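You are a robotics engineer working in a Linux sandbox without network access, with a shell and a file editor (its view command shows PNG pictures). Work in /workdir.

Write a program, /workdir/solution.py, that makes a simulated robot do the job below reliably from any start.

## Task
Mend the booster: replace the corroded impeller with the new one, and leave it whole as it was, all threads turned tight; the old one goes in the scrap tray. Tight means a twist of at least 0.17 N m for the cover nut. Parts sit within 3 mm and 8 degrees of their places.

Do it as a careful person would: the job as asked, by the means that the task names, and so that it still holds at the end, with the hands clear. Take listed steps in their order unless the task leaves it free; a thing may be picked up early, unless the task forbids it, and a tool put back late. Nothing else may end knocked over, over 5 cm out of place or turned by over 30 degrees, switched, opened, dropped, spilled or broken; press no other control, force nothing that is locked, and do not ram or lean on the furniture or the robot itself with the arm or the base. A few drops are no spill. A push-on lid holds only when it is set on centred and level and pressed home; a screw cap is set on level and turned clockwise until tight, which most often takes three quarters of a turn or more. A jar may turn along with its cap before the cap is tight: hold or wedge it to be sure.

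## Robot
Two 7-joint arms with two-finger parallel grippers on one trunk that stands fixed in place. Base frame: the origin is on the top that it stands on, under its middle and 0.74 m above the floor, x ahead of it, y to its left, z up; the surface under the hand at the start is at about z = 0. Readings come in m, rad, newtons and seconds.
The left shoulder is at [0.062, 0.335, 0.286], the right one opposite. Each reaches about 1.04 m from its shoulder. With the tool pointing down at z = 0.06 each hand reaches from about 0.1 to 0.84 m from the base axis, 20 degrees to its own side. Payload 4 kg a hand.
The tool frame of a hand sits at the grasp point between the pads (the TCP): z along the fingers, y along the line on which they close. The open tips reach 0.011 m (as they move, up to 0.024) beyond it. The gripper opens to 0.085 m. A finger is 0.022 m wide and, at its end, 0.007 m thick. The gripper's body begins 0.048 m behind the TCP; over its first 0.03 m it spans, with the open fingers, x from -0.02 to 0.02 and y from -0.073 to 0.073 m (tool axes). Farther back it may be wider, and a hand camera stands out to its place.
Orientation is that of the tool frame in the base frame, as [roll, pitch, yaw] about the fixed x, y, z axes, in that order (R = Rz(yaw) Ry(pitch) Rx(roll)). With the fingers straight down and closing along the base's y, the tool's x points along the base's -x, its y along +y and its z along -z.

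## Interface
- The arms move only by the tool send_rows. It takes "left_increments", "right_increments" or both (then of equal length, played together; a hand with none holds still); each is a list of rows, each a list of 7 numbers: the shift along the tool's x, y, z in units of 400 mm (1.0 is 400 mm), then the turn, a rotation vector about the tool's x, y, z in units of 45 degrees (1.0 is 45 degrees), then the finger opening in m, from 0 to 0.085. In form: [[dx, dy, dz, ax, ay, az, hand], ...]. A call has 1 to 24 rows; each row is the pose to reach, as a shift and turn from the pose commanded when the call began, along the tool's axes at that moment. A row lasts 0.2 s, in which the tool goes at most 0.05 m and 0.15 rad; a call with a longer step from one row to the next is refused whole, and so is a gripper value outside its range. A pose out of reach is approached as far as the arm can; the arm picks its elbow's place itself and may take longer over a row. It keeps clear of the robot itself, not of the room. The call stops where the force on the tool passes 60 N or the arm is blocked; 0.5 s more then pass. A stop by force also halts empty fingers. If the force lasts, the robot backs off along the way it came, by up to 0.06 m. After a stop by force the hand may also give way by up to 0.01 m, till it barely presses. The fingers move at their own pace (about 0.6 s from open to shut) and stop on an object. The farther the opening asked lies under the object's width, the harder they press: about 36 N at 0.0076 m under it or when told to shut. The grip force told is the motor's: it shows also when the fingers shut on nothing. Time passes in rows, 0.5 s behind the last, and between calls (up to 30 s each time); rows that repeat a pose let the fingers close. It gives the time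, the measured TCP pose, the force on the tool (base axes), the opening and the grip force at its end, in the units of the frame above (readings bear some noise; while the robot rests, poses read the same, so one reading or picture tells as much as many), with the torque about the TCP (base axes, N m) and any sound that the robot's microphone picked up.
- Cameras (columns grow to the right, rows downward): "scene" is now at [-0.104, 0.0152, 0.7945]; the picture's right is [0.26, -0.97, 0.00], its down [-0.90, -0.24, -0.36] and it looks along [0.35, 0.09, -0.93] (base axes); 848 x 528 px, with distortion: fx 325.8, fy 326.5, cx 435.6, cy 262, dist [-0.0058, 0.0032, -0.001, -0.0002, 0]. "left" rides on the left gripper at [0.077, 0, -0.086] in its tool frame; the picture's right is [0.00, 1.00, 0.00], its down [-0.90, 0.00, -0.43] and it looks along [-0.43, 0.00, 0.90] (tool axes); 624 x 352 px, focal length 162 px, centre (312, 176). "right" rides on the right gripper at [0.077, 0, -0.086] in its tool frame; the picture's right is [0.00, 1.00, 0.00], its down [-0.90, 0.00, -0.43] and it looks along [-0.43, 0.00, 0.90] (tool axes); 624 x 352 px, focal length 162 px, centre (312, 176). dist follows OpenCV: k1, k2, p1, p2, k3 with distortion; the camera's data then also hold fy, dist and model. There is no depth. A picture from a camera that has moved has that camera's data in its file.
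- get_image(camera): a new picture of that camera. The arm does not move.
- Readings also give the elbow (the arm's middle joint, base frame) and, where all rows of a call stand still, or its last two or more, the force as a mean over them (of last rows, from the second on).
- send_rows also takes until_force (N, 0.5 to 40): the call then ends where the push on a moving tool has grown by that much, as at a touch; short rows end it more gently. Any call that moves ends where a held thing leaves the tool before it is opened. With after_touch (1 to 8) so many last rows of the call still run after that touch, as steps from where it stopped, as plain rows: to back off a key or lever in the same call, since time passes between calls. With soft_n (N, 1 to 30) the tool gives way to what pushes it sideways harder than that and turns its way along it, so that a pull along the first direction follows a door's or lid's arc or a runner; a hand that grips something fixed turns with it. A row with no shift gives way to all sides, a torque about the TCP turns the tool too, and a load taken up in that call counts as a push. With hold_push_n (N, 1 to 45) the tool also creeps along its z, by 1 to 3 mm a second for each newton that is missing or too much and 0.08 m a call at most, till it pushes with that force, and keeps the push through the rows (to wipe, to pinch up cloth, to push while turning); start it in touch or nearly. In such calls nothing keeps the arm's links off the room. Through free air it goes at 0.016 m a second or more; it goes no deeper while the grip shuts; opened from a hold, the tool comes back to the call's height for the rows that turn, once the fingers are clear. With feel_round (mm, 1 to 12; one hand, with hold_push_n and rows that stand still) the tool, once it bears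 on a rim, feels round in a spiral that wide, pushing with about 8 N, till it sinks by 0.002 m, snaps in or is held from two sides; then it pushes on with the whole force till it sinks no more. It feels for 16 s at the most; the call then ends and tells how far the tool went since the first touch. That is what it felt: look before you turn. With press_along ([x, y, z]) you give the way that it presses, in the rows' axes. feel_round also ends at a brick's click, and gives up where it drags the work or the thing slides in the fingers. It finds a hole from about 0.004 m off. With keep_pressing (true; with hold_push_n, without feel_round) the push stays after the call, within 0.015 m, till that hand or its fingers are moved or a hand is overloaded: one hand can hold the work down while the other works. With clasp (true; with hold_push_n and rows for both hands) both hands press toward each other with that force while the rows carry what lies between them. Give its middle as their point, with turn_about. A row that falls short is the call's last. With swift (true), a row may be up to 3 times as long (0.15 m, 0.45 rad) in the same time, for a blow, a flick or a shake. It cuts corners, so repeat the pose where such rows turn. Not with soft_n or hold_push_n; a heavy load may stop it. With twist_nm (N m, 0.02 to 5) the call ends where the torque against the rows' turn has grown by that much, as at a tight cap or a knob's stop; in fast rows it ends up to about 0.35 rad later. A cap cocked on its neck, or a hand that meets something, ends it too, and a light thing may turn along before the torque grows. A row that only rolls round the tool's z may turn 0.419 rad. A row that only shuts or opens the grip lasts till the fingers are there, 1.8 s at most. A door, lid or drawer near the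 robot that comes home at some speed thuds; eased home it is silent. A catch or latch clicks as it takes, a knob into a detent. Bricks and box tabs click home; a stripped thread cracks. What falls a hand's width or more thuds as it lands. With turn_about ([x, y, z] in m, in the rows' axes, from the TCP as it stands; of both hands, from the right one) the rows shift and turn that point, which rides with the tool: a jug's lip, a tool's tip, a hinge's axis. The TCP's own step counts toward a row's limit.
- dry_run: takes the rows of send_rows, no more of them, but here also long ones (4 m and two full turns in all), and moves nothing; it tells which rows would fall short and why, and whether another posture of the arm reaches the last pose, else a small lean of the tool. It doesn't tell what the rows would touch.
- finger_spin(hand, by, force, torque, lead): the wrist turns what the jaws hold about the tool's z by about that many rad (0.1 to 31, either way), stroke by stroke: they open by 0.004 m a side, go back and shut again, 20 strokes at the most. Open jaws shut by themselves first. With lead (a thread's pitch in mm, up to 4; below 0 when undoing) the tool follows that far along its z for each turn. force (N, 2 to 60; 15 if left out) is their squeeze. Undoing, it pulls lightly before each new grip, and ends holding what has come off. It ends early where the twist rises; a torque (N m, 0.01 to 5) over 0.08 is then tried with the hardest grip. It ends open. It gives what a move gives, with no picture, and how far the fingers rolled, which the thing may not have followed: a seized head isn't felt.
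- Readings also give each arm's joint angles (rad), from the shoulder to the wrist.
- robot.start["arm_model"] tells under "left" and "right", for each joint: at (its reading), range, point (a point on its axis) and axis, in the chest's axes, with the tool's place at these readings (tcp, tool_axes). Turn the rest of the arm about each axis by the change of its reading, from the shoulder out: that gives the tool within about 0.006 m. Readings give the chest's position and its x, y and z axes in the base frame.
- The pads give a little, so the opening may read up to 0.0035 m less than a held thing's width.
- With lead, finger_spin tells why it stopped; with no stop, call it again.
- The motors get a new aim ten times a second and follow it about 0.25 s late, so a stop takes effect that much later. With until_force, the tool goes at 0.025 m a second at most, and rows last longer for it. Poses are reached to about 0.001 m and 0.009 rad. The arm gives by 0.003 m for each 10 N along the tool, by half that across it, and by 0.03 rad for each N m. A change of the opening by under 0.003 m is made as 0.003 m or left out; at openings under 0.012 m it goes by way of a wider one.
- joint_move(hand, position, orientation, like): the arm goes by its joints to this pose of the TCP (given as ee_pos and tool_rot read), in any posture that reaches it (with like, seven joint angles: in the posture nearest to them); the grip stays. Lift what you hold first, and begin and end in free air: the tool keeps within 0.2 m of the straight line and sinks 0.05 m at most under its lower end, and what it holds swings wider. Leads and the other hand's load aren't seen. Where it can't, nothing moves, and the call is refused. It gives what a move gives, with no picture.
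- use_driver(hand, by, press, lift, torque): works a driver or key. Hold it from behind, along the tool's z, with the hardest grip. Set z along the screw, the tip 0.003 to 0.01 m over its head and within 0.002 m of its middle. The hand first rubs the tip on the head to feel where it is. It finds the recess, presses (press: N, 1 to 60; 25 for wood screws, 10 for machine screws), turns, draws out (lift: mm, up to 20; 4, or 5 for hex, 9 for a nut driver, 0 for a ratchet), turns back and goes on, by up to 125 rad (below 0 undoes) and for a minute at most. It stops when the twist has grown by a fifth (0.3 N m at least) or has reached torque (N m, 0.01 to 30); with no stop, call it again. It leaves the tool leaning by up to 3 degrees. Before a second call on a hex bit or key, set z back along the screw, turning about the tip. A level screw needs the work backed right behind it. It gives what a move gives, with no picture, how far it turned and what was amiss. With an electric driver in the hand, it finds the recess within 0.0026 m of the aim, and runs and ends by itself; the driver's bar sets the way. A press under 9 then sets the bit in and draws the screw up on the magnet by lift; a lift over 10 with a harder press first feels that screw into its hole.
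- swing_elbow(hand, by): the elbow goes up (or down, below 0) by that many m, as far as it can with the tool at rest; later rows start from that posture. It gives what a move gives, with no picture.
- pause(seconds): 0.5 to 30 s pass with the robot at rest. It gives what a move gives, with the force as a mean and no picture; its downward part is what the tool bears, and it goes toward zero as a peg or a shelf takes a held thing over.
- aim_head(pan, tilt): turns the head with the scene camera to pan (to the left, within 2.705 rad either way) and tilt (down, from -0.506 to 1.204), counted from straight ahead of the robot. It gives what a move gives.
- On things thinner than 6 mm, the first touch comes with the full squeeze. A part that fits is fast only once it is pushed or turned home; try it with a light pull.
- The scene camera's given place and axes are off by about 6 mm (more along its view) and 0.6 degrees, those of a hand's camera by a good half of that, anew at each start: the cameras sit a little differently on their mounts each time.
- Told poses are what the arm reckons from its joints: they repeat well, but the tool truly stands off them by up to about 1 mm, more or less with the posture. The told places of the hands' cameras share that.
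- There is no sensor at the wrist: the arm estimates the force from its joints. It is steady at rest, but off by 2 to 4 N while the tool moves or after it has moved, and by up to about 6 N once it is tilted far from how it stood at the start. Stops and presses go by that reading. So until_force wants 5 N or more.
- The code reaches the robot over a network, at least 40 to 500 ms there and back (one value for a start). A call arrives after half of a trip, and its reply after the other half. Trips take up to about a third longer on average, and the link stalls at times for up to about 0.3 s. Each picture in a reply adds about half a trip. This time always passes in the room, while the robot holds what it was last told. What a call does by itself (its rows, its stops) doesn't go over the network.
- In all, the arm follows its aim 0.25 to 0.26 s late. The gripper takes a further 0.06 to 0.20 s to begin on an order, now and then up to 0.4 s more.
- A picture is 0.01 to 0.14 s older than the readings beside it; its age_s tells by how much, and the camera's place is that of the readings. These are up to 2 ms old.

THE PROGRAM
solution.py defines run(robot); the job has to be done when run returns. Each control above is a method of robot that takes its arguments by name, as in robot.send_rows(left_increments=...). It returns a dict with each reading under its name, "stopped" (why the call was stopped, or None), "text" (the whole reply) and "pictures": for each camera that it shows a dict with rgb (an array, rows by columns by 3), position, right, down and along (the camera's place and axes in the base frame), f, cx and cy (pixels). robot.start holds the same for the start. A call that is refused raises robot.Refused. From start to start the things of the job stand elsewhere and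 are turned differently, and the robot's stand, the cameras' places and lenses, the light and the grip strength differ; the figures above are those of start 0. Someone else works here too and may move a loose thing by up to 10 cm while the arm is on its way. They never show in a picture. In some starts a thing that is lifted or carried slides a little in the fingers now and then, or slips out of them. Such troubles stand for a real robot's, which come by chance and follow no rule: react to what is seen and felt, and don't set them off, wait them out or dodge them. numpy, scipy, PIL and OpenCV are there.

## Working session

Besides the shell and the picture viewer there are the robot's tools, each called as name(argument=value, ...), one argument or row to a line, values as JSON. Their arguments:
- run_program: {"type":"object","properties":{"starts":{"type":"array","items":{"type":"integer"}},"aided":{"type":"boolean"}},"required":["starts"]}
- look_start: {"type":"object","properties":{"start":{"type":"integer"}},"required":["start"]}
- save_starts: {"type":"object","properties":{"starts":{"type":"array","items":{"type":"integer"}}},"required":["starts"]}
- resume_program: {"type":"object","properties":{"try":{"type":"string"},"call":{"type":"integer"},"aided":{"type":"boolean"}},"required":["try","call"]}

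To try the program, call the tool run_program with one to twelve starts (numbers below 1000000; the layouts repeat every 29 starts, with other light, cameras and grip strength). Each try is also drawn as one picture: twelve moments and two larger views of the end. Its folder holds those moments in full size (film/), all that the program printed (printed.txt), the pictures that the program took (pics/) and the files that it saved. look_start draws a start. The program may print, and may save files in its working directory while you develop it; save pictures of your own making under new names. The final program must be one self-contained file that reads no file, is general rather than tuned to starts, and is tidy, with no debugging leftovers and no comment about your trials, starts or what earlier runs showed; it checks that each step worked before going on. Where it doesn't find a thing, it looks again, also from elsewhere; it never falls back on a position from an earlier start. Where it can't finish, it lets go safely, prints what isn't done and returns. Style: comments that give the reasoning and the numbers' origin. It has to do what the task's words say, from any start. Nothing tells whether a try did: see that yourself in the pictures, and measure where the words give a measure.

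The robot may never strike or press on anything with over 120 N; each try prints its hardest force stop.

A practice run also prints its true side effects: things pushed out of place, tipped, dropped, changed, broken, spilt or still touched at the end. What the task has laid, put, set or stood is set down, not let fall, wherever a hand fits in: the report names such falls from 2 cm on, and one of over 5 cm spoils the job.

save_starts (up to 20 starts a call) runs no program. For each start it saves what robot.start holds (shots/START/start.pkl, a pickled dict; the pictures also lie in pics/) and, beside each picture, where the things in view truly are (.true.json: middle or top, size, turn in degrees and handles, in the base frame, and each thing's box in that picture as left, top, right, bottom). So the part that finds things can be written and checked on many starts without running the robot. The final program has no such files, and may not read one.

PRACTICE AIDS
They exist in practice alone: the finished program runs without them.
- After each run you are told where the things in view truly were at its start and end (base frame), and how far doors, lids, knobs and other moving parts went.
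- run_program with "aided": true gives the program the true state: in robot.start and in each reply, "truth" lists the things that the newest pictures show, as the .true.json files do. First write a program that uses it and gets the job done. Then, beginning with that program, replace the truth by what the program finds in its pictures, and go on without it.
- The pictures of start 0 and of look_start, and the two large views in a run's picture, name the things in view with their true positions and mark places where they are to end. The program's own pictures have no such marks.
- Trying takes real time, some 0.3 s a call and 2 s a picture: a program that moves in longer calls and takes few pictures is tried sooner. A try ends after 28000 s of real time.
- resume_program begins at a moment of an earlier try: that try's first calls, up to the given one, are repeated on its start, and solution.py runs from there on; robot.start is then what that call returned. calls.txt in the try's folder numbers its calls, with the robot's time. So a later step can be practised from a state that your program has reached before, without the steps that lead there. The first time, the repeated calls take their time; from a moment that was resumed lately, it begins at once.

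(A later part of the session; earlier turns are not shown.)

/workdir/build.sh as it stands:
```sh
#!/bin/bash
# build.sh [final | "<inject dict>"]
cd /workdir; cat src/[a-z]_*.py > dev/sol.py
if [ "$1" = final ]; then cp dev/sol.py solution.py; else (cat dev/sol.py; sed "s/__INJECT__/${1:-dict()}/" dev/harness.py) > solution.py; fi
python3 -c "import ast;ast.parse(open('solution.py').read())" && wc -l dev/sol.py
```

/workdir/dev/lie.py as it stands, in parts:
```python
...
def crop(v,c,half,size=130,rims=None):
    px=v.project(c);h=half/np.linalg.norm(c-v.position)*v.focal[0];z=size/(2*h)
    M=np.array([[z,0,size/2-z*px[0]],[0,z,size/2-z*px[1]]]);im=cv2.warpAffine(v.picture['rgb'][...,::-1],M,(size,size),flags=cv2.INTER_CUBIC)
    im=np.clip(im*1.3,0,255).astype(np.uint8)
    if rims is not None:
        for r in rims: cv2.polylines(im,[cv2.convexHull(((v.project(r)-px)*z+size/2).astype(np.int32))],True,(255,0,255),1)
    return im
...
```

```bash
cd /workdir && ./build.sh "dict(tray=1,stop=6)"; sed -e 's/ Q \[.*//' -e 's/ q7 \S* el \S*//' runs/054_start231/log.txt | grep -v -E " pic |> plan_grasp" | cut -c1-210 | awk '/> study/{s=1} /< search/{s=0} !(s&&/ go /)' | head -70; cat src/b_see.py | sed -n '/^def fit_lie/,$p'
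```

```text
1653 dev/sol.py
   0    0.0 > retrieve <cover [ 0.265  -0.136   0.0155] 180.0>
   0    0.0  > fell_back <cover [ 0.265  -0.136   0.0155] 180.0>
   0    0.0  < fell_back False 
   0    0.0  > search <cover [ 0.265  -0.136   0.0155] 180.0>
   1  451.7   go r 1 [ 0.3881 -0.4346  0.4256] h-0.292 F [0.6, -0.9, 0.4] Tz 0.12 w 0.0851 0.0 
   3  455.3   go r 14 [ 0.265  -0.1359  0.341 ] h0.773 F [0.0, -0.3, 0.4] Tz -0.06 w 0.0851 0.0 
   7  459.7   go r 7 [ 0.3152 -0.2224  0.3403] h0.419 F [0.1, 0.3, 0.2] Tz -0.16 w 0.0851 0.1 
  11  464.0   go r 7 [ 0.3653 -0.1357  0.3397] h0.578 F [0.0, -2.4, 0.8] Tz -0.11 w 0.0851 0.1 
  13  464.0   > study <cover [ 0.265  -0.136   0.0155] 180.0> <cover [ 0.2582 -0.1381  0.1655] 0.0>
  30  489.0    fit_lie 4 (<cover [ 0.2569 -0.1361  0.1807] 61.5 axis [-0. -0.  1.]>,0.521) base 0.1649 TRUE d=[ 0.2 -0.4 -1.3] yaw -88.0 tilt 0 15.5s
  30  489.0   < study (<cover [ 0.2569 -0.1361  0.1807] 61.5 axis [-0. -0.  1.]>,0.521) 
  34  510.7   > study <cover [ 0.265  -0.136   0.0155] 180.0> <cover [ 0.2342 -0.1461  0.1255] 0.0>
  51  536.0    fit_lie 4 (<cover [ 0.2567 -0.1357  0.1583] 15.0 axis [ 0.  0. -1.]>,0.709) base 0.1427 TRUE d=[ -0.   -0.  -23.7] yaw -88.0 tilt 0 18.4s
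  51  536.0   < study (<cover [ 0.2567 -0.1357  0.1583] 15.0 axis [ 0.  0. -1.]>,0.709) 
  51  536.0  < search True 
  51  536.0  > plan_ear_grasp
  52  536.0  < plan_ear_grasp (([ 0.288 -0.078  0.186] h1.07 l-0.65),0.024) 
  53  560.9  go r 21 [ 0.3107 -0.0372  0.3049] h1.075 F [0.3, -0.9, 0.4] Tz 0.07 w 0.044 0.1 
  54  562.9  go r 7 [ 0.3001 -0.0554  0.2451] h1.074 F [0.6, -2.1, 2.6] Tz -0.16 w 0.044 0.1 
  54  562.9  > grip <cover [ 0.2567 -0.1357  0.1583] 135.0 axis [ 0.  0. -1.]> ([ 0.288 -0.078  0.186] h1.07 l-0.65) 0.024
  55  563.8   go r 1 [ 0.2999 -0.0556  0.2455] h1.074 F [0.8, -1.9, 2.6] Tz -0.18 w 0.044 0.1 
  56  567.4   go r 15 [ 0.2869 -0.0781  0.1849] h1.074 F [-0.5, -1.3, 2.5] Tz 0.18 w 0.044 0.0 {'until_force': 10}
  57  568.6   go r 1 [ 0.2872 -0.0781  0.1858] h1.074 F [0.2, -1.6, 2.4] Tz 0.07 w 0.0231 35.0 
  57  568.6  > let_dangle <cover [ 0.2567 -0.1357  0.1583] 135.0 axis [ 0.  0. -1.]>
  57  568.6  > put_aside
  57  568.6   > set_down .. ..
  59  575.7    go r 21 [ 0.4689 -0.2606  0.3853] h1.300 F [1.1, -0.6, -2.9] Tz -0.02 w 0.022 34.6 
  60  580.5    go r 21 [ 0.5802 -0.3584  0.216 ] h1.642 F [-0.5, -0.3, -6.6] Tz 0.08 w 0.022 34.4 
  61  581.7    go r 3 [ 0.5782 -0.3267  0.1608] h1.642 F [-1.0, -0.6, -5.1] Tz -0.02 w 0.022 34.8 
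  62  585.8    go r 24 [ 0.5756 -0.2889  0.0997] h1.643 F [-1.2, -1.9, -5.5] Tz -0.02 w 0.022 35.0 {'until_force': 6} stopped in row 17 (right hand): the force on the tool changed by as much as was asked; the c
  63  586.8    go r 1 [ 0.5757 -0.289   0.0999] h1.642 F [-1.5, -2.1, -2.3] Tz 0.0 w 0.0361 0.0 
  64  588.0    go r 3 [ 0.5778 -0.3261  0.1599] h1.641 F [-1.2, -1.3, -2.3] Tz -0.06 w 0.0361 0.0 
  64  588.0   < set_down True 
  64  588.0  > fell_back <cover [ 0.571  -0.2261  0.0155] 274.2>
  64  588.0  < fell_back False 
  64  588.0  > search <cover [ 0.571  -0.2261  0.0155] 274.2>
  65  589.4   go r 1 [ 0.5779 -0.3257  0.1597] h1.643 F [-1.1, -1.2, -2.3] Tz -0.01 w 0.0851 0.1 
  67  594.4   go r 21 [ 0.5742 -0.2618  0.3407] h0.475 F [-0.9, -0.1, 0.3] Tz 0.04 w 0.0851 0.0 
  68  595.8   go r 4 [ 0.5709 -0.2263  0.3397] h0.208 F [-1.4, -1.8, -0.3] Tz 0.03 w 0.0851 0.1 
  72  600.2   go r 7 [ 0.6212 -0.3122  0.3394] h0.039 F [0.6, -0.3, -0.1] Tz 0.04 w 0.0851 0.2 
  76  604.6   go r 7 [ 0.5207 -0.3128  0.3401] h0.047 F [1.4, -0.8, 0.9] Tz 0.11 w 0.0851 0.1 
  78  604.6   > study <cover [ 0.571  -0.2261  0.0155] 274.2> <cover [ 0.5622 -0.2701  0.0155] 0.0>
  95  629.6    fit_lie 4 (<cover [ 0.5668 -0.2715  0.0155] 75.8 axis [-0. -0. -1.]>,1.167) base 0.0000 TRUE d=[19.9 -7.2 -0.5] yaw 70.0 tilt 180 28.6s
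  95  629.6   < study (<cover [ 0.5668 -0.2715  0.0155] 75.8 axis [-0. -0. -1.]>,1.167) 
  95  629.6  < search True 
  95  629.6  > plan_ear_grasp
  96  629.6  < plan_ear_grasp (([ 0.51  -0.25   0.045] h-0.36 l0.35),0.024) 
  97  664.2  go r 19 [ 0.4964 -0.2453  0.106 ] h-0.357 F [0.4, -0.3, 0.1] Tz 0.09 w 0.0444 0.0 
  97  664.2  > grip <cover [ 0.5668 -0.2715  0.0155] 315.8 axis [-0. -0. -1.]> ([ 0.51  -0.25   0.045] h-0.36 l0.35) 0.024
  98  665.0   go r 1 [ 0.4963 -0.2452  0.1047] h-0.349 F [0.7, -0.6, 0.6] Tz 0.05 w 0.0444 0.0 
  99  668.6   go r 15 [ 0.5103 -0.2504  0.0458] h-0.349 F [-0.9, -0.2, -0.3] Tz -0.04 w 0.0444 0.1 {'until_force': 10}
 100  670.3   go r 1 [ 0.5103 -0.2504  0.0459] h-0.349 F [-0.8, -0.2, -0.2] Tz -0.04 w 0.024 34.6 
 100  670.3  > let_dangle <cover [ 0.5668 -0.2715  0.0155] 315.8 axis [-0. -0. -1.]>
 100  670.3  > put_aside
 100  670.3   > set_down .. ..
 102  677.7    go r 21 [ 0.4599 -0.295   0.3796] h-0.855 F [-0.5, -1.5, -2.5] Tz 0.06 w 0.024 34.7 
 103  682.5    go r 21 [ 0.5337 -0.3906  0.2799] h-1.869 F [0.7, -0.6, -6.5] Tz 0.22 w 0.0224 34.4 
 104  684.5    go r 6 [ 0.5566 -0.3215  0.1601] h-1.868 F [0.7, -1.7, -6.1] Tz 0.27 w 0.0224 35.3 
 105  687.8    go r 24 [ 0.5647 -0.2937  0.115 ] h-1.868 F [-0.5, -0.8, -3.5] Tz 0.15 w 0.0224 34.3 {'until_force': 6} stopped in row 13 (right hand): the force on the tool changed by as much as was asked; the 
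 106  688.8    go r 1 [ 0.5645 -0.2948  0.1143] h-1.870 F [-0.7, -0.6, -2.0] Tz 0.01 w 0.0367 0.0 
 107  690.0    go r 3 [ 0.5536 -0.3296  0.1749] h-1.870 F [0.3, -1.1, -2.8] Tz 0.04 w 0.0367 0.1 
 107  690.0   < set_down True 
 107  690.0  > fell_back <cover [ 0.5832 -0.2334  0.0155] -107.0>
 107  690.0  < fell_back False 
 107  690.0  > search <cover [ 0.5832 -0.2334  0.0155] -107.0>
 108  691.2   go r 1 [ 0.5538 -0.3293  0.1747] h-1.870 F [0.3, -1.3, -3.1] Tz 0.01 w 0.0851 0.0 
 110  696.2   go r 21 [ 0.5543 -0.33    0.3397] h-0.838 F [0.6, -0.9, 0.2] Tz 0.04 w 0.0851 0.0 
 111  698.8   go r 10 [ 0.5836 -0.2332  0.3402] h0.195 F [-0.2, -0.5, -0.2] Tz 0.08 w 0.0851 0.0 
 115  703.2   go r 7 [ 0.6321 -0.3201  0.34  ] h0.028 F [-1.5, -0.9, 0.7] Tz -0.07 w 0.0851 0.1 
 119  707.4   go r 7 [ 0.5333 -0.3199  0.3401] h0.028 F [-0.9, -0.6, 0.0] Tz 0.03 w 0.0851 0.1 
def fit_lie(views, part, hidden):
    """The part placed and tipped so that it matches these views best, and how well it does.

    `hidden` lists what else has the part's colour, as solids and the hollows in them.
    """
    outlines = [Outline(view, part, hidden) for view in views]

    def placed(fit):
        guess = replace(part, centre=fit[:3], tip=at_height(fit[3:5], 0), yaw=fit[5])
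        return guess.standing_on(abs(fit[2]))

    def score(fit):
        guess = placed(fit)
        rims = guess.rims()
        # Where the views leave it open, it is likelier upright, and likelier on the bench.
        return (np.mean([outline.match(guess, rims) for outline in outlines])
                + 0.01 * guess.axis[2] - 10 * min(abs(fit[2]), 0.004))

    tips = [np.zeros(3), *circle(0.8, 5), *circle(1.6, 6), *circle(2.4, 5), np.pi * toward(0)]
    yaws = np.arange(4) * TURN / 12 if part.kind is COVER else [0.0]
    fits = [(np.array([*part.centre[:2], part.base, *tip[:2], yaw]), 0)
            for tip in tips for yaw in yaws]
    for keep, effort in ((len(fits), 60), (8, 200), (3, 400)):
        fits = [climb(score, fit, np.array([0.005, 0.005, 0.005, 0.25, 0.25, 0.25]), effort)
                for fit, _ in fits[:keep]]
        fits.sort(key=lambda entry: -entry[1])
    return placed(fits[0][0]), fits[0][1]


def patch_scores(view, kind, cells, visible):
    """For each cell, how like a lone patch of this kind's colour and size it looks (0 to 1)."""
    colour = view.sample(view.colours[kind.colour], cells) * visible
    step, means = apart(cells[0, 0], cells[0, 1]), []
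    for ring in ((kind.body,), (1.2 * kind.radius + 0.016, 1.2 * kind.radius + 0.006)):
        seen = ring_mean(visible, step, *ring)
        means.append(ring_mean(colour, step, *ring) / np.maximum(seen, 0.7))
    return np.clip(means[0] - 1.5 * means[1], 0, 1)


def best_spot(cells, scores, misses=()):
    """The cell on which two views agree best, or None. Things at other heights shift."""
    agreed = np.sort(scores, axis=0)[-2:]
    # Of equal spots, the one that more views show is the likelier.
    agreed = agreed[0] * (0.8 + 0.2 * np.mean(scores, axis=0))
    for miss in misses:
        agreed[(apart(cells, miss) < 0.025) & (abs(cells[..., 2] - miss[2]) < 0.045)] = 0
    return cells[peak(agreed)] if agreed.max() > 0.3 else None


def spot_pump(view, near, half):
    """Score, axis and first stud's bearing of the best blue disc with three brass nuts.

    The pump scores about 0.85; its pictures on the leaflet stay under 0.45.
    """
    step, yaws = 0.004, np.radians(np.arange(0, 120, 8))
    cells = grid(at_height(near, NUT_SEAT + 0.014), half, step)
    cover = ramp(ring_mean(view.sample(view.colours['blue'], cells), step, 0.038), 0.5, 0.9)
    brass = view.sample(view.colours['brass'], cells)
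    nuts = np.sqrt(np.clip(ring_mean(brass, step, 0.011) - ring_mean(brass, step, 0.028, 0.02),
                           0, 1))
    scores = np.array([cover * np.mean([ndimage.shift(nuts, -stud[:2] / step, order=0)
                                        for stud in circle(STUD_CIRCLE, 3, yaw)], axis=0)
                       for yaw in yaws])
    best = peak(scores)
    return scores[best], at_height(cells[best[1:]], 0), yaws[best[0]]


def calibrate(views, axis, yaw):
    """The pump's axis and yaw and the camera's mount, from views of the nuts all round.

    An error of the mount turns with the hand and the pump does not, which parts the two;
    the studs' known circle gives the camera's height. Also returns the median misfit in px.
    """
    def tops(fit):
        for view in views:
            view.set_mount(fit[3:])
        return at_height(fit, NUT_SEAT + NUT.height) + circle(STUD_CIRCLE, 3, fit[2])

    def misfits(fit, seen):
        points = tops(fit)
        pixels = np.array([view.project(points) for view in views])
        # Holes are found to about 0.4 px; the mount is off by about 4 mm and 0.006 rad.
        return np.concatenate([(pixels - seen).ravel() / 0.4, fit[3:6] / 0.004, fit[6:] / 0.006])

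    fit = np.concatenate([axis[:2], [yaw], np.zeros(6)])
    for reach in (0.014, 0.003):
        points = tops(fit)
        seen = np.array([[view.project(fit_nut(view, point, reach)[0]) for point in points]
                         for view in views])
        fit = optimize.least_squares(misfits, fit, args=(seen,), loss='soft_l1', x_scale=0.001).x
    return at_height(fit, 0), fit[2], fit[3:], 0.4 * np.median(abs(misfits(fit, seen)[:-6]))
```

run_program(
  starts=[226,228,230],
  aided=true,
)

```text
start 226: the program ran to its end; ended at 537 s after 256 calls; force stops 0; side effects: booster worn was dropped, not set down; picture: runs/055_start226/film.png
truly, at the start (base frame, m): new impeller middle [0.411, -0.147, 0.012], turned -164.0 degrees; pump cover middle [0.239, -0.03, 0.166], turned -90.0 degrees; cover nut middle [0.277, -0.077, 0.167], turned -90.0 degrees; cover nut middle [0.277, 0.017, 0.167], turned -90.0 degrees; cover nut middle [0.196, -0.03, 0.167], turned -90.0 degrees; booster scrap top [0.26, 0.17, 0.004], turned -90.0 degrees; leaflet middle [0.565, 0.169, 0.133], turned -73.0 degrees; scrap tray middle [0.26, 0.17, 0.014], turned -90.0 degrees
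truly, at the end (base frame, m): new impeller middle [0.411, -0.147, 0.012], turned -164.0 degrees; pump cover middle [0.541, -0.166, 0.016], turned -112.0 degrees; cover nut middle [0.37, 0.091, 0.009], turned 29.0 degrees; cover nut middle [0.331, -0.189, 0.009], turned -48.0 degrees; cover nut middle [0.431, -0.049, 0.009], turned -17.0 degrees; corroded impeller middle [0.261, 0.168, 0.016], turned -119.0 degrees; booster scrap top [0.26, 0.17, 0.004], turned -90.0 degrees; green slat middle [0.373, -0.485, 0.033], turned -90.0 degrees; white slat middle [0.415, -0.485, 0.033], turned -90.0 degrees; white slat middle [0.331, -0.485, 0.033], turned -90.0 degrees; white slat middle [0.289, -0.485, 0.033], turned -90.0 degrees; green slat middle [0.247, -0.485, 0.033], turned -90.0 degrees; thumb nut middle [0.396, -0.342, 0.008], turned -90.0 degrees; slat board middle [0.31, -0.485, 0.009], turned -90.0 degrees; thumb nut middle [0.339, -0.342, 0.008], turned -90.0 degrees; white slat middle [0.205, -0.485, 0.033], turned -90.0 degrees
INJ 201 corroded impeller slipped out of the hand; The booster is mended.
clock 536.9

start 228: the program ran to its end; ended at 613 s after 261 calls; force stops 0; side effects: booster worn was dropped, not set down; picture: runs/055_start228/film.png
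truly, at the start (base frame, m): new impeller middle [0.043, -0.1, 0.012], turned -175.0 degrees; pump cover middle [0.239, -0.03, 0.166], turned -90.0 degrees; cover nut middle [0.277, -0.077, 0.167], turned -90.0 degrees; cover nut middle [0.277, 0.017, 0.167], turned -90.0 degrees; cover nut middle [0.196, -0.03, 0.167], turned -90.0 degrees; booster scrap top [0.26, 0.17, 0.004], turned -90.0 degrees; leaflet middle [0.432, 0.253, 0.133], turned -89.0 degrees; scrap tray middle [0.26, 0.17, 0.014], turned -90.0 degrees; thumb nut middle [0.339, -0.342, 0.008], turned -90.0 degrees; thumb nut middle [0.282, -0.342, 0.008], turned -90.0 degrees
truly, at the end (base frame, m): new impeller middle [0.043, -0.1, 0.012], turned -175.0 degrees; pump cover middle [0.559, -0.069, 0.016], turned -103.0 degrees; cover nut middle [0.37, -0.151, 0.009], turned -42.0 degrees; cover nut middle [0.469, -0.149, 0.009], turned -30.0 degrees; cover nut middle [0.43, -0.091, 0.009], turned -19.0 degrees; corroded impeller middle [0.26, 0.169, 0.016], turned -24.0 degrees; booster scrap top [0.259, 0.17, 0.004], turned -90.0 degrees; leaflet middle [0.432, 0.253, 0.133], turned -89.0 degrees; green slat middle [0.373, -0.485, 0.033], turned -90.0 degrees; white slat middle [0.415, -0.485, 0.033], turned -90.0 degrees; white slat middle [0.331, -0.485, 0.033], turned -90.0 degrees; white slat middle [0.289, -0.485, 0.033], turned -90.0 degrees; green slat middle [0.247, -0.485, 0.033], turned -90.0 degrees; thumb nut middle [0.396, -0.342, 0.008], turned -90.0 degrees; slat board middle [0.31, -0.485, 0.009], turned -90.0 degrees; thumb nut middle [0.339, -0.342, 0.008], turned -90.0 degrees
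INJ 199 corroded impeller slipped out of the hand; The booster is mended.
clock 612.8

start 230: the program ran to its end; ended at 1444 s after 733 calls; force stops 0; side effects: booster scrap was pushed out of place; booster worn is still touched; booster scrap is still touched; booster worn was dropped, not set down; picture: runs/055_start230/film.png
truly, at the start (base frame, m): new impeller middle [0.107, -0.209, 0.012], turned -164.0 degrees; pump cover middle [0.239, -0.03, 0.166], turned -90.0 degrees; cover nut middle [0.277, -0.077, 0.167], turned -90.0 degrees; cover nut middle [0.277, 0.017, 0.167], turned -90.0 degrees; cover nut middle [0.196, -0.03, 0.167], turned -90.0 degrees; booster scrap top [0.26, 0.17, 0.004], turned -90.0 degrees; leaflet middle [0.483, 0.135, 0.133], turned -86.0 degrees; scrap tray middle [0.26, 0.17, 0.014], turned -90.0 degrees
truly, at the end (base frame, m): new impeller middle [0.107, -0.209, 0.012], turned -164.0 degrees; pump cover middle [0.522, -0.246, 0.016], turned -121.0 degrees; cover nut middle [0.429, -0.19, 0.009], turned -7.0 degrees; cover nut middle [0.37, -0.231, 0.009], turned -22.0 degrees; cover nut middle [0.349, -0.17, 0.009], turned -58.0 degrees; corroded impeller middle [0.386, -0.434, 0.401], turned 59.0 degrees; booster scrap top [0.387, -0.47, 0.383], turned -108.0 degrees; scrap tray middle [0.391, -0.471, 0.392], turned -108.0 degrees; green slat middle [0.373, -0.485, 0.033], turned -90.0 degrees; white slat middle [0.415, -0.485, 0.033], turned -90.0 degrees; white slat middle [0.331, -0.485, 0.033], turned -90.0 degrees; white slat middle [0.289, -0.485, 0.033], turned -90.0 degrees; green slat middle [0.247, -0.485, 0.033], turned -90.0 degrees; thumb nut middle [0.396, -0.342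, 0.008], turned -90.0 degrees; slat board middle [0.31, -0.485, 0.009], turned -90.0 degrees; thumb nut middle [0.339, -0.342, 0.008], turned -90.0 degrees
INJ 203 corroded impeller slipped out of the hand; 243 corroded impeller is not between the fingers; 283 corroded impeller is not between the fingers; 328 corroded impeller is not between the fingers; 370 corroded impeller is not between the fingers; 410 corroded impeller is not between the fingers; 452 corroded impeller is not between the fingers; 496 corroded impeller is not between the fingers; 538 corroded impeller is not between the fingers; 589 se was out of reach; 591 se was out of reach; 599 se was out of reach; 603 se was out of reach; 612 se was out of reach; 616 se was out of reach; 625 se was out of reach; 629 se was out of reach; 638 se was out of reach; 642 se was out of reach; 651 se was out of reach; 655 se was out of reach; 664 se was out of reach; 668 se was out of reach; 677 se was out of reach; 681 se was out of reach; 690 se was out of reach; 694 se was out of reach; 703 se was out of reach; 707 se was out of reach; 716 se was out of reach; Stopped, as a pose was out of reach. Not done: lay the corroded impeller in the tray
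720 se was out of reach; 729 se was out of reach; clock 1443.5
```

```bash
cd /workdir && ./build.sh final; sed -n '/^class Outline/,/^def fit_lie/p' src/b_see.py; sed -n '/^class View/,/^def /p' src/b_see.py
```

```text
1653 dev/sol.py
class Outline:
    """The pixels round a fallen part in one view, against which a guess of its lie is tried."""

    SIZE = 160

    def __init__(self, view, part, hidden):
        self.view, kind = view, part.kind
        scale = self.SIZE / (2.6 * kind.radius + 0.04)
        self.zoom = scale * np.linalg.norm(part.centre - view.position) / view.focal[0]
        self.corner = view.project(part.centre) - self.SIZE / 2 / self.zoom
        rows, columns = np.indices((self.SIZE, self.SIZE)) / self.zoom
        pixels = [rows + self.corner[1], columns + self.corner[0]]
        colour, blue, light, known = (
            ndimage.map_coordinates(image, pixels, order=1)
            for image in (view.colours[kind.colour], view.colours['blue'],
                          view.blue_light if kind is COVER else view.light, view.open))
        colour = ndimage.grey_closing(colour, int(0.005 * scale))   # over gleams and shadows
        if part.base > 0.1 and kind is not COVER:
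            # On the pump brass mirrors the blue and loses its own colour, but it is never blue.
            colour = np.maximum(colour, 0.5 * (1 - blue))
        for solids, hollows in hidden:
            known[self.draw(solids) & ~self.draw(hollows)] = 0
        # Both are scaled so that a plain view of the whole part scores about 1 and 0.25.
        self.weights = (colour - 0.4) * known / (0.6 * np.pi * (kind.body * scale) ** 2)
        # A hole is darker than nearly all of a ring round it; a stripe between gleams is not.
        ring = [ndimage.shift(light, spot[:2] * scale, order=0) for spot in circle(0.006, 16)]
        pits = ramp((np.sort(ring, axis=0)[2] - light) * colour, 0.1, 0.7)
        self.holes = 0.35 * ndimage.gaussian_filter(pits, 0.0015 * scale) - 0.05

    def pixels(self, points):
        return (self.view.project(points) - self.corner) * self.zoom

    def draw(self, rims):
        mask = np.zeros((self.SIZE, self.SIZE), np.uint8)
        for rim in rims:
            hull = cv2.convexHull((self.pixels(rim) * 16).astype(np.int32))
            cv2.fillConvexPoly(mask, hull, 1, shift=4)
        return mask.view(bool)

    def match(self, part, rims):
        """Outlines alone hardly tell how a nut is tipped; the places of the holes do."""
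        sight = self.view.position - part.centre
        facing = part.axis @ sight / np.linalg.norm(sight)
        mouths = self.pixels(part.mouths(facing > 0))
        holes = ndimage.map_coordinates(self.holes, mouths.T[::-1], order=1).mean()
        match = self.weights[self.draw(rims)].sum() + abs(facing) * holes
        # A view that lacks the part may only be blocked, so it counts little against it.
        return max(match, 0.1 * match)


def fit_lie(views, part, hidden):
class View:
    """One picture, with its camera's geometry and the colours that matter."""

    def __init__(self, picture, mount=np.zeros(6), opening=None):
        self.picture = picture
        self.focal = np.array([picture['f'], picture.get('fy', picture['f'])])
        self.middle = np.array([picture['cx'], picture['cy']]) - 0.5
        self.set_mount(mount)

        # Colours are told apart by the logarithms of channel ratios, which shadows leave
        # alone. Typical (red/green, green/blue): bench (0.2, 0.45), brass (0.25, 1.1),
        # pump (-0.55, -0.5), corroded impeller (-0.4, 0.2), tray (1.3, 0).
        rgb = picture['rgb'].astype(np.float32)
        red, green, blue = np.moveaxis(np.log(cv2.GaussianBlur(rgb, (0, 0), 0.6) + 3), 2, 0)
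        self.warm, self.yellow = red - green, green - blue
        off_hue = np.maximum(abs(self.warm - 0.2) - 0.1, 0)
        # Where brass glares, red and green are clipped and only blue falls short of white.
        glare = ramp(np.minimum(red, green), np.log(200), np.log(230)) * ramp(self.yellow, 0.1, 0.2)
        self.colours = {
            'blue': ramp(blue - red, 0.25, 0.75) * ramp(-self.yellow, 0.05, 0.2),
            'brass': np.maximum(ramp(self.yellow - 1.5 * off_hue, 0.58, 0.82), glare),
            'green': ramp(-self.warm, 0.0, 0.15) * ramp(self.yellow, -0.05, 0.05),
            'red': ramp(self.warm - np.maximum(self.yellow, 0), 0.4, 0.7)}
        self.light = np.log(rgb.sum(axis=2) + 12)
        # In these a hole is dark even where it shows the bench, or a grey gleam on its wall.
        self.blue_light = np.log(np.maximum(rgb[..., 2] - 0.4 * rgb[..., 0], 0) + 10)
        self.yellow_light = np.log(np.maximum(rgb[..., 1] - 0.6 * rgb[..., 2], 0) + 5)

        # A hand's fingers fill its picture from row 200 down, but for the gap between
        # them, which is 0.135 m from the camera and ends at the palm in row 265.
        self.open = np.ones(rgb.shape[:2], np.float32)
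        if opening is not None:
            self.open[200:] = 0
            gap, column = int(self.focal[0] * opening / 2 / 0.135), int(self.middle[0])
            self.open[200:265, column - gap:column + gap + 1] = 1

    def set_mount(self, mount):
        """Correct the told camera pose by a shift and a turn in the camera's own axes."""
        told = np.column_stack([self.picture[axis] for axis in ('right', 'down', 'along')])
        self.position = self.picture['position'] + told @ mount[:3]
        self.axes = told @ Rotation.from_rotvec(mount[3:]).as_matrix()

    def project(self, points):
        """Column and row of base-frame points; far outside for those behind the camera."""
        local = (points - self.position) @ self.axes
        ahead = local[..., 2] > 0.02
        x, y = (local[..., k] / np.where(ahead, local[..., 2], 1) for k in (0, 1))
        k1, k2, p1, p2, k3 = self.picture.get('dist', np.zeros(5))
        r2 = np.minimum(x * x + y * y, 4)
        radial = 1 + r2 * (k1 + r2 * (k2 + r2 * k3))
        bent = np.stack([x * radial + 2 * p1 * x * y + p2 * (r2 + 2 * x * x),
                         y * radial + 2 * p2 * x * y + p1 * (r2 + 2 * y * y)], axis=-1)
        return np.where(ahead[..., None], bent * self.focal + self.middle, -99)

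    def sample(self, image, points):
        pixels = self.project(points)
        return ndimage.map_coordinates(image, [pixels[..., 1], pixels[..., 0]], order=1)

    def in_line(self, points, centre, radius, heights):
        """Which points' lines of sight cross a level disc round `centre` at these heights."""
        crosses = np.zeros(points.shape[:-1], bool)
        for z in heights:
            share = (z - points[..., 2:]) / (self.position[2] - points[..., 2:])
            crosses |= apart(points + share * (self.position - points), centre) < radius
        return crosses

    def bare_bench(self, near):
        """Mask of the pixels that show bare wood, like that round the point `near`."""
        ring = np.concatenate([at_height(near, 0) + circle(r, 60) for r in (0.12, 0.16, 0.2)])
        warm, yellow = self.sample(self.warm, ring), self.sample(self.yellow, ring)
        woody = (abs(warm - 0.25) < 0.25) & (abs(yellow - 0.45) < 0.25)
        wood = (np.median(warm[woody]), np.median(yellow[woody])) if woody.any() else (0.2, 0.45)
        # Black things take on the room's warm light, so small dark patches are left out too.
        around = cv2.morphologyEx(self.light, cv2.MORPH_CLOSE, np.ones((21, 21), np.uint8))
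        mask = ((abs(self.warm - wood[0]) < 0.13) & (abs(self.yellow - wood[1]) < 0.17)
                & (self.light > around - 0.4) & (self.light > np.log(70)))
        mask = cv2.medianBlur(mask.astype(np.uint8), 3)
        return cv2.erode(mask, np.ones((3, 3), np.uint8)) * self.open


def ring_mean(image, step, outer, inner=0.0):
```

```bash
cd /workdir && sed -e 's/ Q \[.*//' -e 's/ q7 \S* el \S*//' runs/055_start230/log.txt | awk '$1>=203 && $1<=592' | grep -E "fit_lie|< plan_grasp|!!|> grip|until_force|w 0.0[0-9]* 3[0-9]|< search" | cut -c1-200 | head -70; python3 - <<'E'
import glob,os
from PIL import Image,ImageDraw
fs=[f for f in sorted(glob.glob('/workdir/runs/055_start230/pics/*.png'),key=lambda f:int(os.path.basename(f).split('_')[0]))][12:]
fs=fs[5::7][:12]+fs[-2:]
W,H,c=214,150,7
im=Image.new('RGB',(W*c,H*2))
for k,f in enumerate(fs):
    i=Image.open(f).crop((132,30,492,282)).resize((W,H),Image.LANCZOS);ImageDraw.Draw(i).text((2,2),os.path.basename(f),fill=(255,255,0));im.paste(i,(k%c*W,k//c*H))
im.save('/workdir/v/a.png')
E
```

```text
 203  451.6    !! set_down Astray the corroded impeller slipped out of the hand
 236  499.8    fit_lie 4 (<corroded impeller [0.2272 0.1931 0.0164] -36.1 axis [-0.32  0.05 -0.95]>,0.939) base 0.0022 TRUE d=[-1.8  0.1 -1.6] yaw 92.0 tilt 167 6.4s
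 236  499.8  < search True 
 239  499.8  < plan_grasp (([0.23  0.193 0.042] h-0.42 l0.00),0.057) 
 240  510.2  > grip <corroded impeller [0.2272 0.1931 0.0164] 323.9 axis [-0.32  0.05 -0.95]> ([0.23  0.193 0.042] h-0.42 l0.00) 0.057
 242  514.5   go r 15 [0.2306 0.1931 0.0431] h-0.417 F [-0.2, 1.1, -0.8] Tz 0.14 w 0.0773 0.1 {'until_force': 10}
 243  515.9   !! grip Astray the corroded impeller is not between the fingers
 277  565.8    fit_lie 4 (<corroded impeller [0.2445 0.2117 0.0135] -39.8 axis [-0.09  0.04 -0.99]>,1.109) base 0.0010 TRUE d=[-1.5 -0.3 -2.5] yaw 87.0 tilt 180 4.9s
 277  565.8  < search True 
 278  565.8  < plan_grasp (([0.245 0.211 0.04 ] h1.97 l0.00),0.057) 
 280  578.5  > grip <corroded impeller [0.2445 0.2117 0.0135] 320.2 axis [-0.09  0.04 -0.99]> ([0.245 0.211 0.04 ] h1.97 l0.00) 0.057
 282  583.0   go r 16 [0.2452 0.211  0.0416] h1.971 F [-0.8, 0.6, 2.0] Tz 0.14 w 0.0773 1.3 {'until_force': 10}
 283  584.4   !! grip Astray the corroded impeller is not between the fingers
 317  635.0    fit_lie 4 (<corroded impeller [0.2774 0.2306 0.0142] -83.8 axis [-0.11  0.05 -0.99]>,1.097) base 0.0015 TRUE d=[-1.6  0.6 -1.8] yaw 87.0 tilt 180 4.3s
 317  635.0  < search True 
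 324  635.0  < plan_grasp (([0.278 0.23  0.041] h-0.71 l0.00),0.057) 
 325  645.0  > grip <corroded impeller [0.2774 0.2306 0.0142] 276.2 axis [-0.11  0.05 -0.99]> ([0.278 0.23  0.041] h-0.71 l0.00) 0.057
 327  649.3   go r 15 [0.278  0.2305 0.0415] h-0.714 F [-0.2, 1.9, 1.1] Tz 0.21 w 0.0773 0.8 {'until_force': 10}
 328  650.7   !! grip Astray the corroded impeller is not between the fingers
 365  698.8    fit_lie 4 (<corroded impeller [0.2619 0.2091 0.0188] 14.8 axis [-0.11 -0.05 -0.99]>,0.867) base 0.0061 TRUE d=[-1.1 -2.9  2.8] yaw 89.0 tilt 180 3.8s
 365  698.8  < search True 
 366  698.8  < plan_grasp (([0.262 0.206 0.045] h-1.68 l-0.20),0.057) 
 367  706.7  > grip <corroded impeller [0.2619 0.2091 0.0188] 284.8 axis [-0.11 -0.05 -0.99]> ([0.262 0.206 0.045] h-1.68 l-0.20) 0.057
 369  711.0   go l 15 [0.2617 0.2058 0.0443] h-1.683 F [-0.2, -2.7, 2.4] Tz 0.13 w 0.0773 0.1 {'until_force': 10}
 370  712.6   !! grip Astray the corroded impeller is not between the fingers
 405  764.1    fit_lie 4 (<corroded impeller [0.2866 0.2089 0.0181] 21.2 axis [-0.11 -0.05 -0.99]>,0.870) base 0.0055 TRUE d=[-1.4 -3.1  2.1] yaw 74.0 tilt 180 6.1s
 405  764.1  < search True 
 406  764.1  < plan_grasp (([0.288 0.209 0.045] h-2.21 l0.00),0.057) 
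 407  773.5  > grip <corroded impeller [0.2866 0.2089 0.0181] 291.2 axis [-0.11 -0.05 -0.99]> ([0.288 0.209 0.045] h-2.21 l0.00) 0.057
 409  778.1   go l 16 [0.2869 0.2093 0.0437] h-2.217 F [-0.5, -1.5, 0.9] Tz 0.08 w 0.0769 0.1 {'until_force': 10}
 410  779.6   !! grip Astray the corroded impeller is not between the fingers
 445  833.1    fit_lie 4 (<corroded impeller [0.3064 0.1938 0.0184] -30.7 axis [-0.15  0.1  -0.98]>,0.813) base 0.0052 TRUE d=[-1.6 -1.2  2.4] yaw 74.0 tilt 180 4.6s
 445  833.1  < search True 
 446  833.1  < plan_grasp (([0.308 0.193 0.045] h-2.67 l0.00),0.057) 
 447  842.2  > grip <corroded impeller [0.3064 0.1938 0.0184] 329.3 axis [-0.15  0.1  -0.98]> ([0.308 0.193 0.045] h-2.67 l0.00) 0.057
 451  848.2   go l 15 [0.3071 0.193  0.0451] h-2.670 F [0.4, -1.8, 1.6] Tz 0.13 w 0.0773 0.0 {'until_force': 10}
 452  849.8   !! grip Astray the corroded impeller is not between the fingers
 489  902.1    fit_lie 4 (<corroded impeller [0.3204 0.1702 0.0146] 37.9 axis [-0.09  0.12 -0.99]>,0.986) base 0.0017 TRUE d=[-1.6  1.2 -1.4] yaw 75.0 tilt 180 3.6s
 489  902.1  < search True 
 490  902.1  < plan_grasp (([0.321 0.169 0.041] h2.19 l0.00),0.057) 
 492  914.7  > grip <corroded impeller [0.3204 0.1702 0.0146] 307.9 axis [-0.09  0.12 -0.99]> ([0.321 0.169 0.041] h2.19 l0.00) 0.057
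 495  919.9   go r 15 [0.3208 0.1694 0.0416] h2.192 F [-0.4, 0.7, 2.5] Tz 0.1 w 0.0777 0.4 {'until_force': 10}
 496  922.0   !! grip Astray the corroded impeller is not between the fingers
 531  970.7    fit_lie 4 (<corroded impeller [0.3422 0.1877 0.0143] -32.8 axis [-0.14  0.06 -0.99]>,0.979) base 0.0013 TRUE d=[-1.8  0.7 -1.7] yaw 74.0 tilt 180 6.1s
 531  970.7  < search True 
 532  970.7  < plan_grasp (([0.343 0.187 0.041] h2.49 l0.00),0.057) 
 534  986.0  > grip <corroded impeller [0.3422 0.1877 0.0143] 327.2 axis [-0.14  0.06 -0.99]> ([0.343 0.187 0.041] h2.49 l0.00) 0.057
 537  991.3   go r 16 [0.3433 0.1874 0.0418] h2.494 F [0.3, 1.0, 1.1] Tz 0.17 w 0.0773 0.8 {'until_force': 10}
 538  994.1   !! grip Astray the corroded impeller is not between the fingers
 573 1043.9    fit_lie 4 (<corroded impeller [0.3491 0.1952 0.0144] -31.2 axis [-0.14  0.07 -0.99]>,1.044) base 0.0014 TRUE d=[-1.9  0.2 -1.6] yaw 73.0 tilt 180 4.5s
 573 1043.9  < search True 
 576 1043.9  < plan_grasp (([0.341 0.194 0.039] h0.06 l0.50),0.057) 
 577 1053.9  > grip <corroded impeller [0.3491 0.1952 0.0144] 328.8 axis [-0.14  0.07 -0.99]> ([0.341 0.194 0.039] h0.06 l0.50) 0.057
 579 1058.3   go r 15 [0.3409 0.194  0.0389] h0.062 F [-0.6, 3.3, 0.4] Tz -0.17 w 0.0773 0.0 {'until_force': 10}
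 580 1063.8   go r 1 [0.3406 0.1943 0.0396] h0.058 F [-0.6, 3.0, 3.1] Tz -0.31 w 0.0596 32.9 
 582 1068.8   go r 21 [0.25   0.1408 0.213 ] h1.201 F [-0.2, 2.6, -3.4] Tz 0.05 w 0.0596 32.5 
 583 1069.7   go r 2 [0.2483 0.1431 0.2129] h1.194 F [0.0, 2.2, -3.5] Tz 0.22 w 0.0592 32.7 
 588 1076.3    go r 21 [0.0982 0.1232 0.373 ] h2.906 F [0.5, 2.0, -3.0] Tz -0.1 w 0.0592 32.9 
 589 1078.7    go r 21 [0.0642 0.1193 0.3725] h-2.981 F [-1.1, 3.0, -3.6] Tz -0.37 w 0.0592 33.1 
 589 1078.7    !! set_down Trouble a pose was out of reach
 591 1082.1    go r 21 [0.0498 0.117  0.4046] h-2.982 F [0.6, 2.8, -4.0] Tz -0.28 w 0.0588 33.2 
 591 1082.1    !! set_down Trouble a pose was out of reach
 592 1082.9   go r 21 [0.0498 0.1171 0.4042] h-2.981 F [0.8, 2.9, -4.1] Tz -0.28 w 0.0588 33.2 
```

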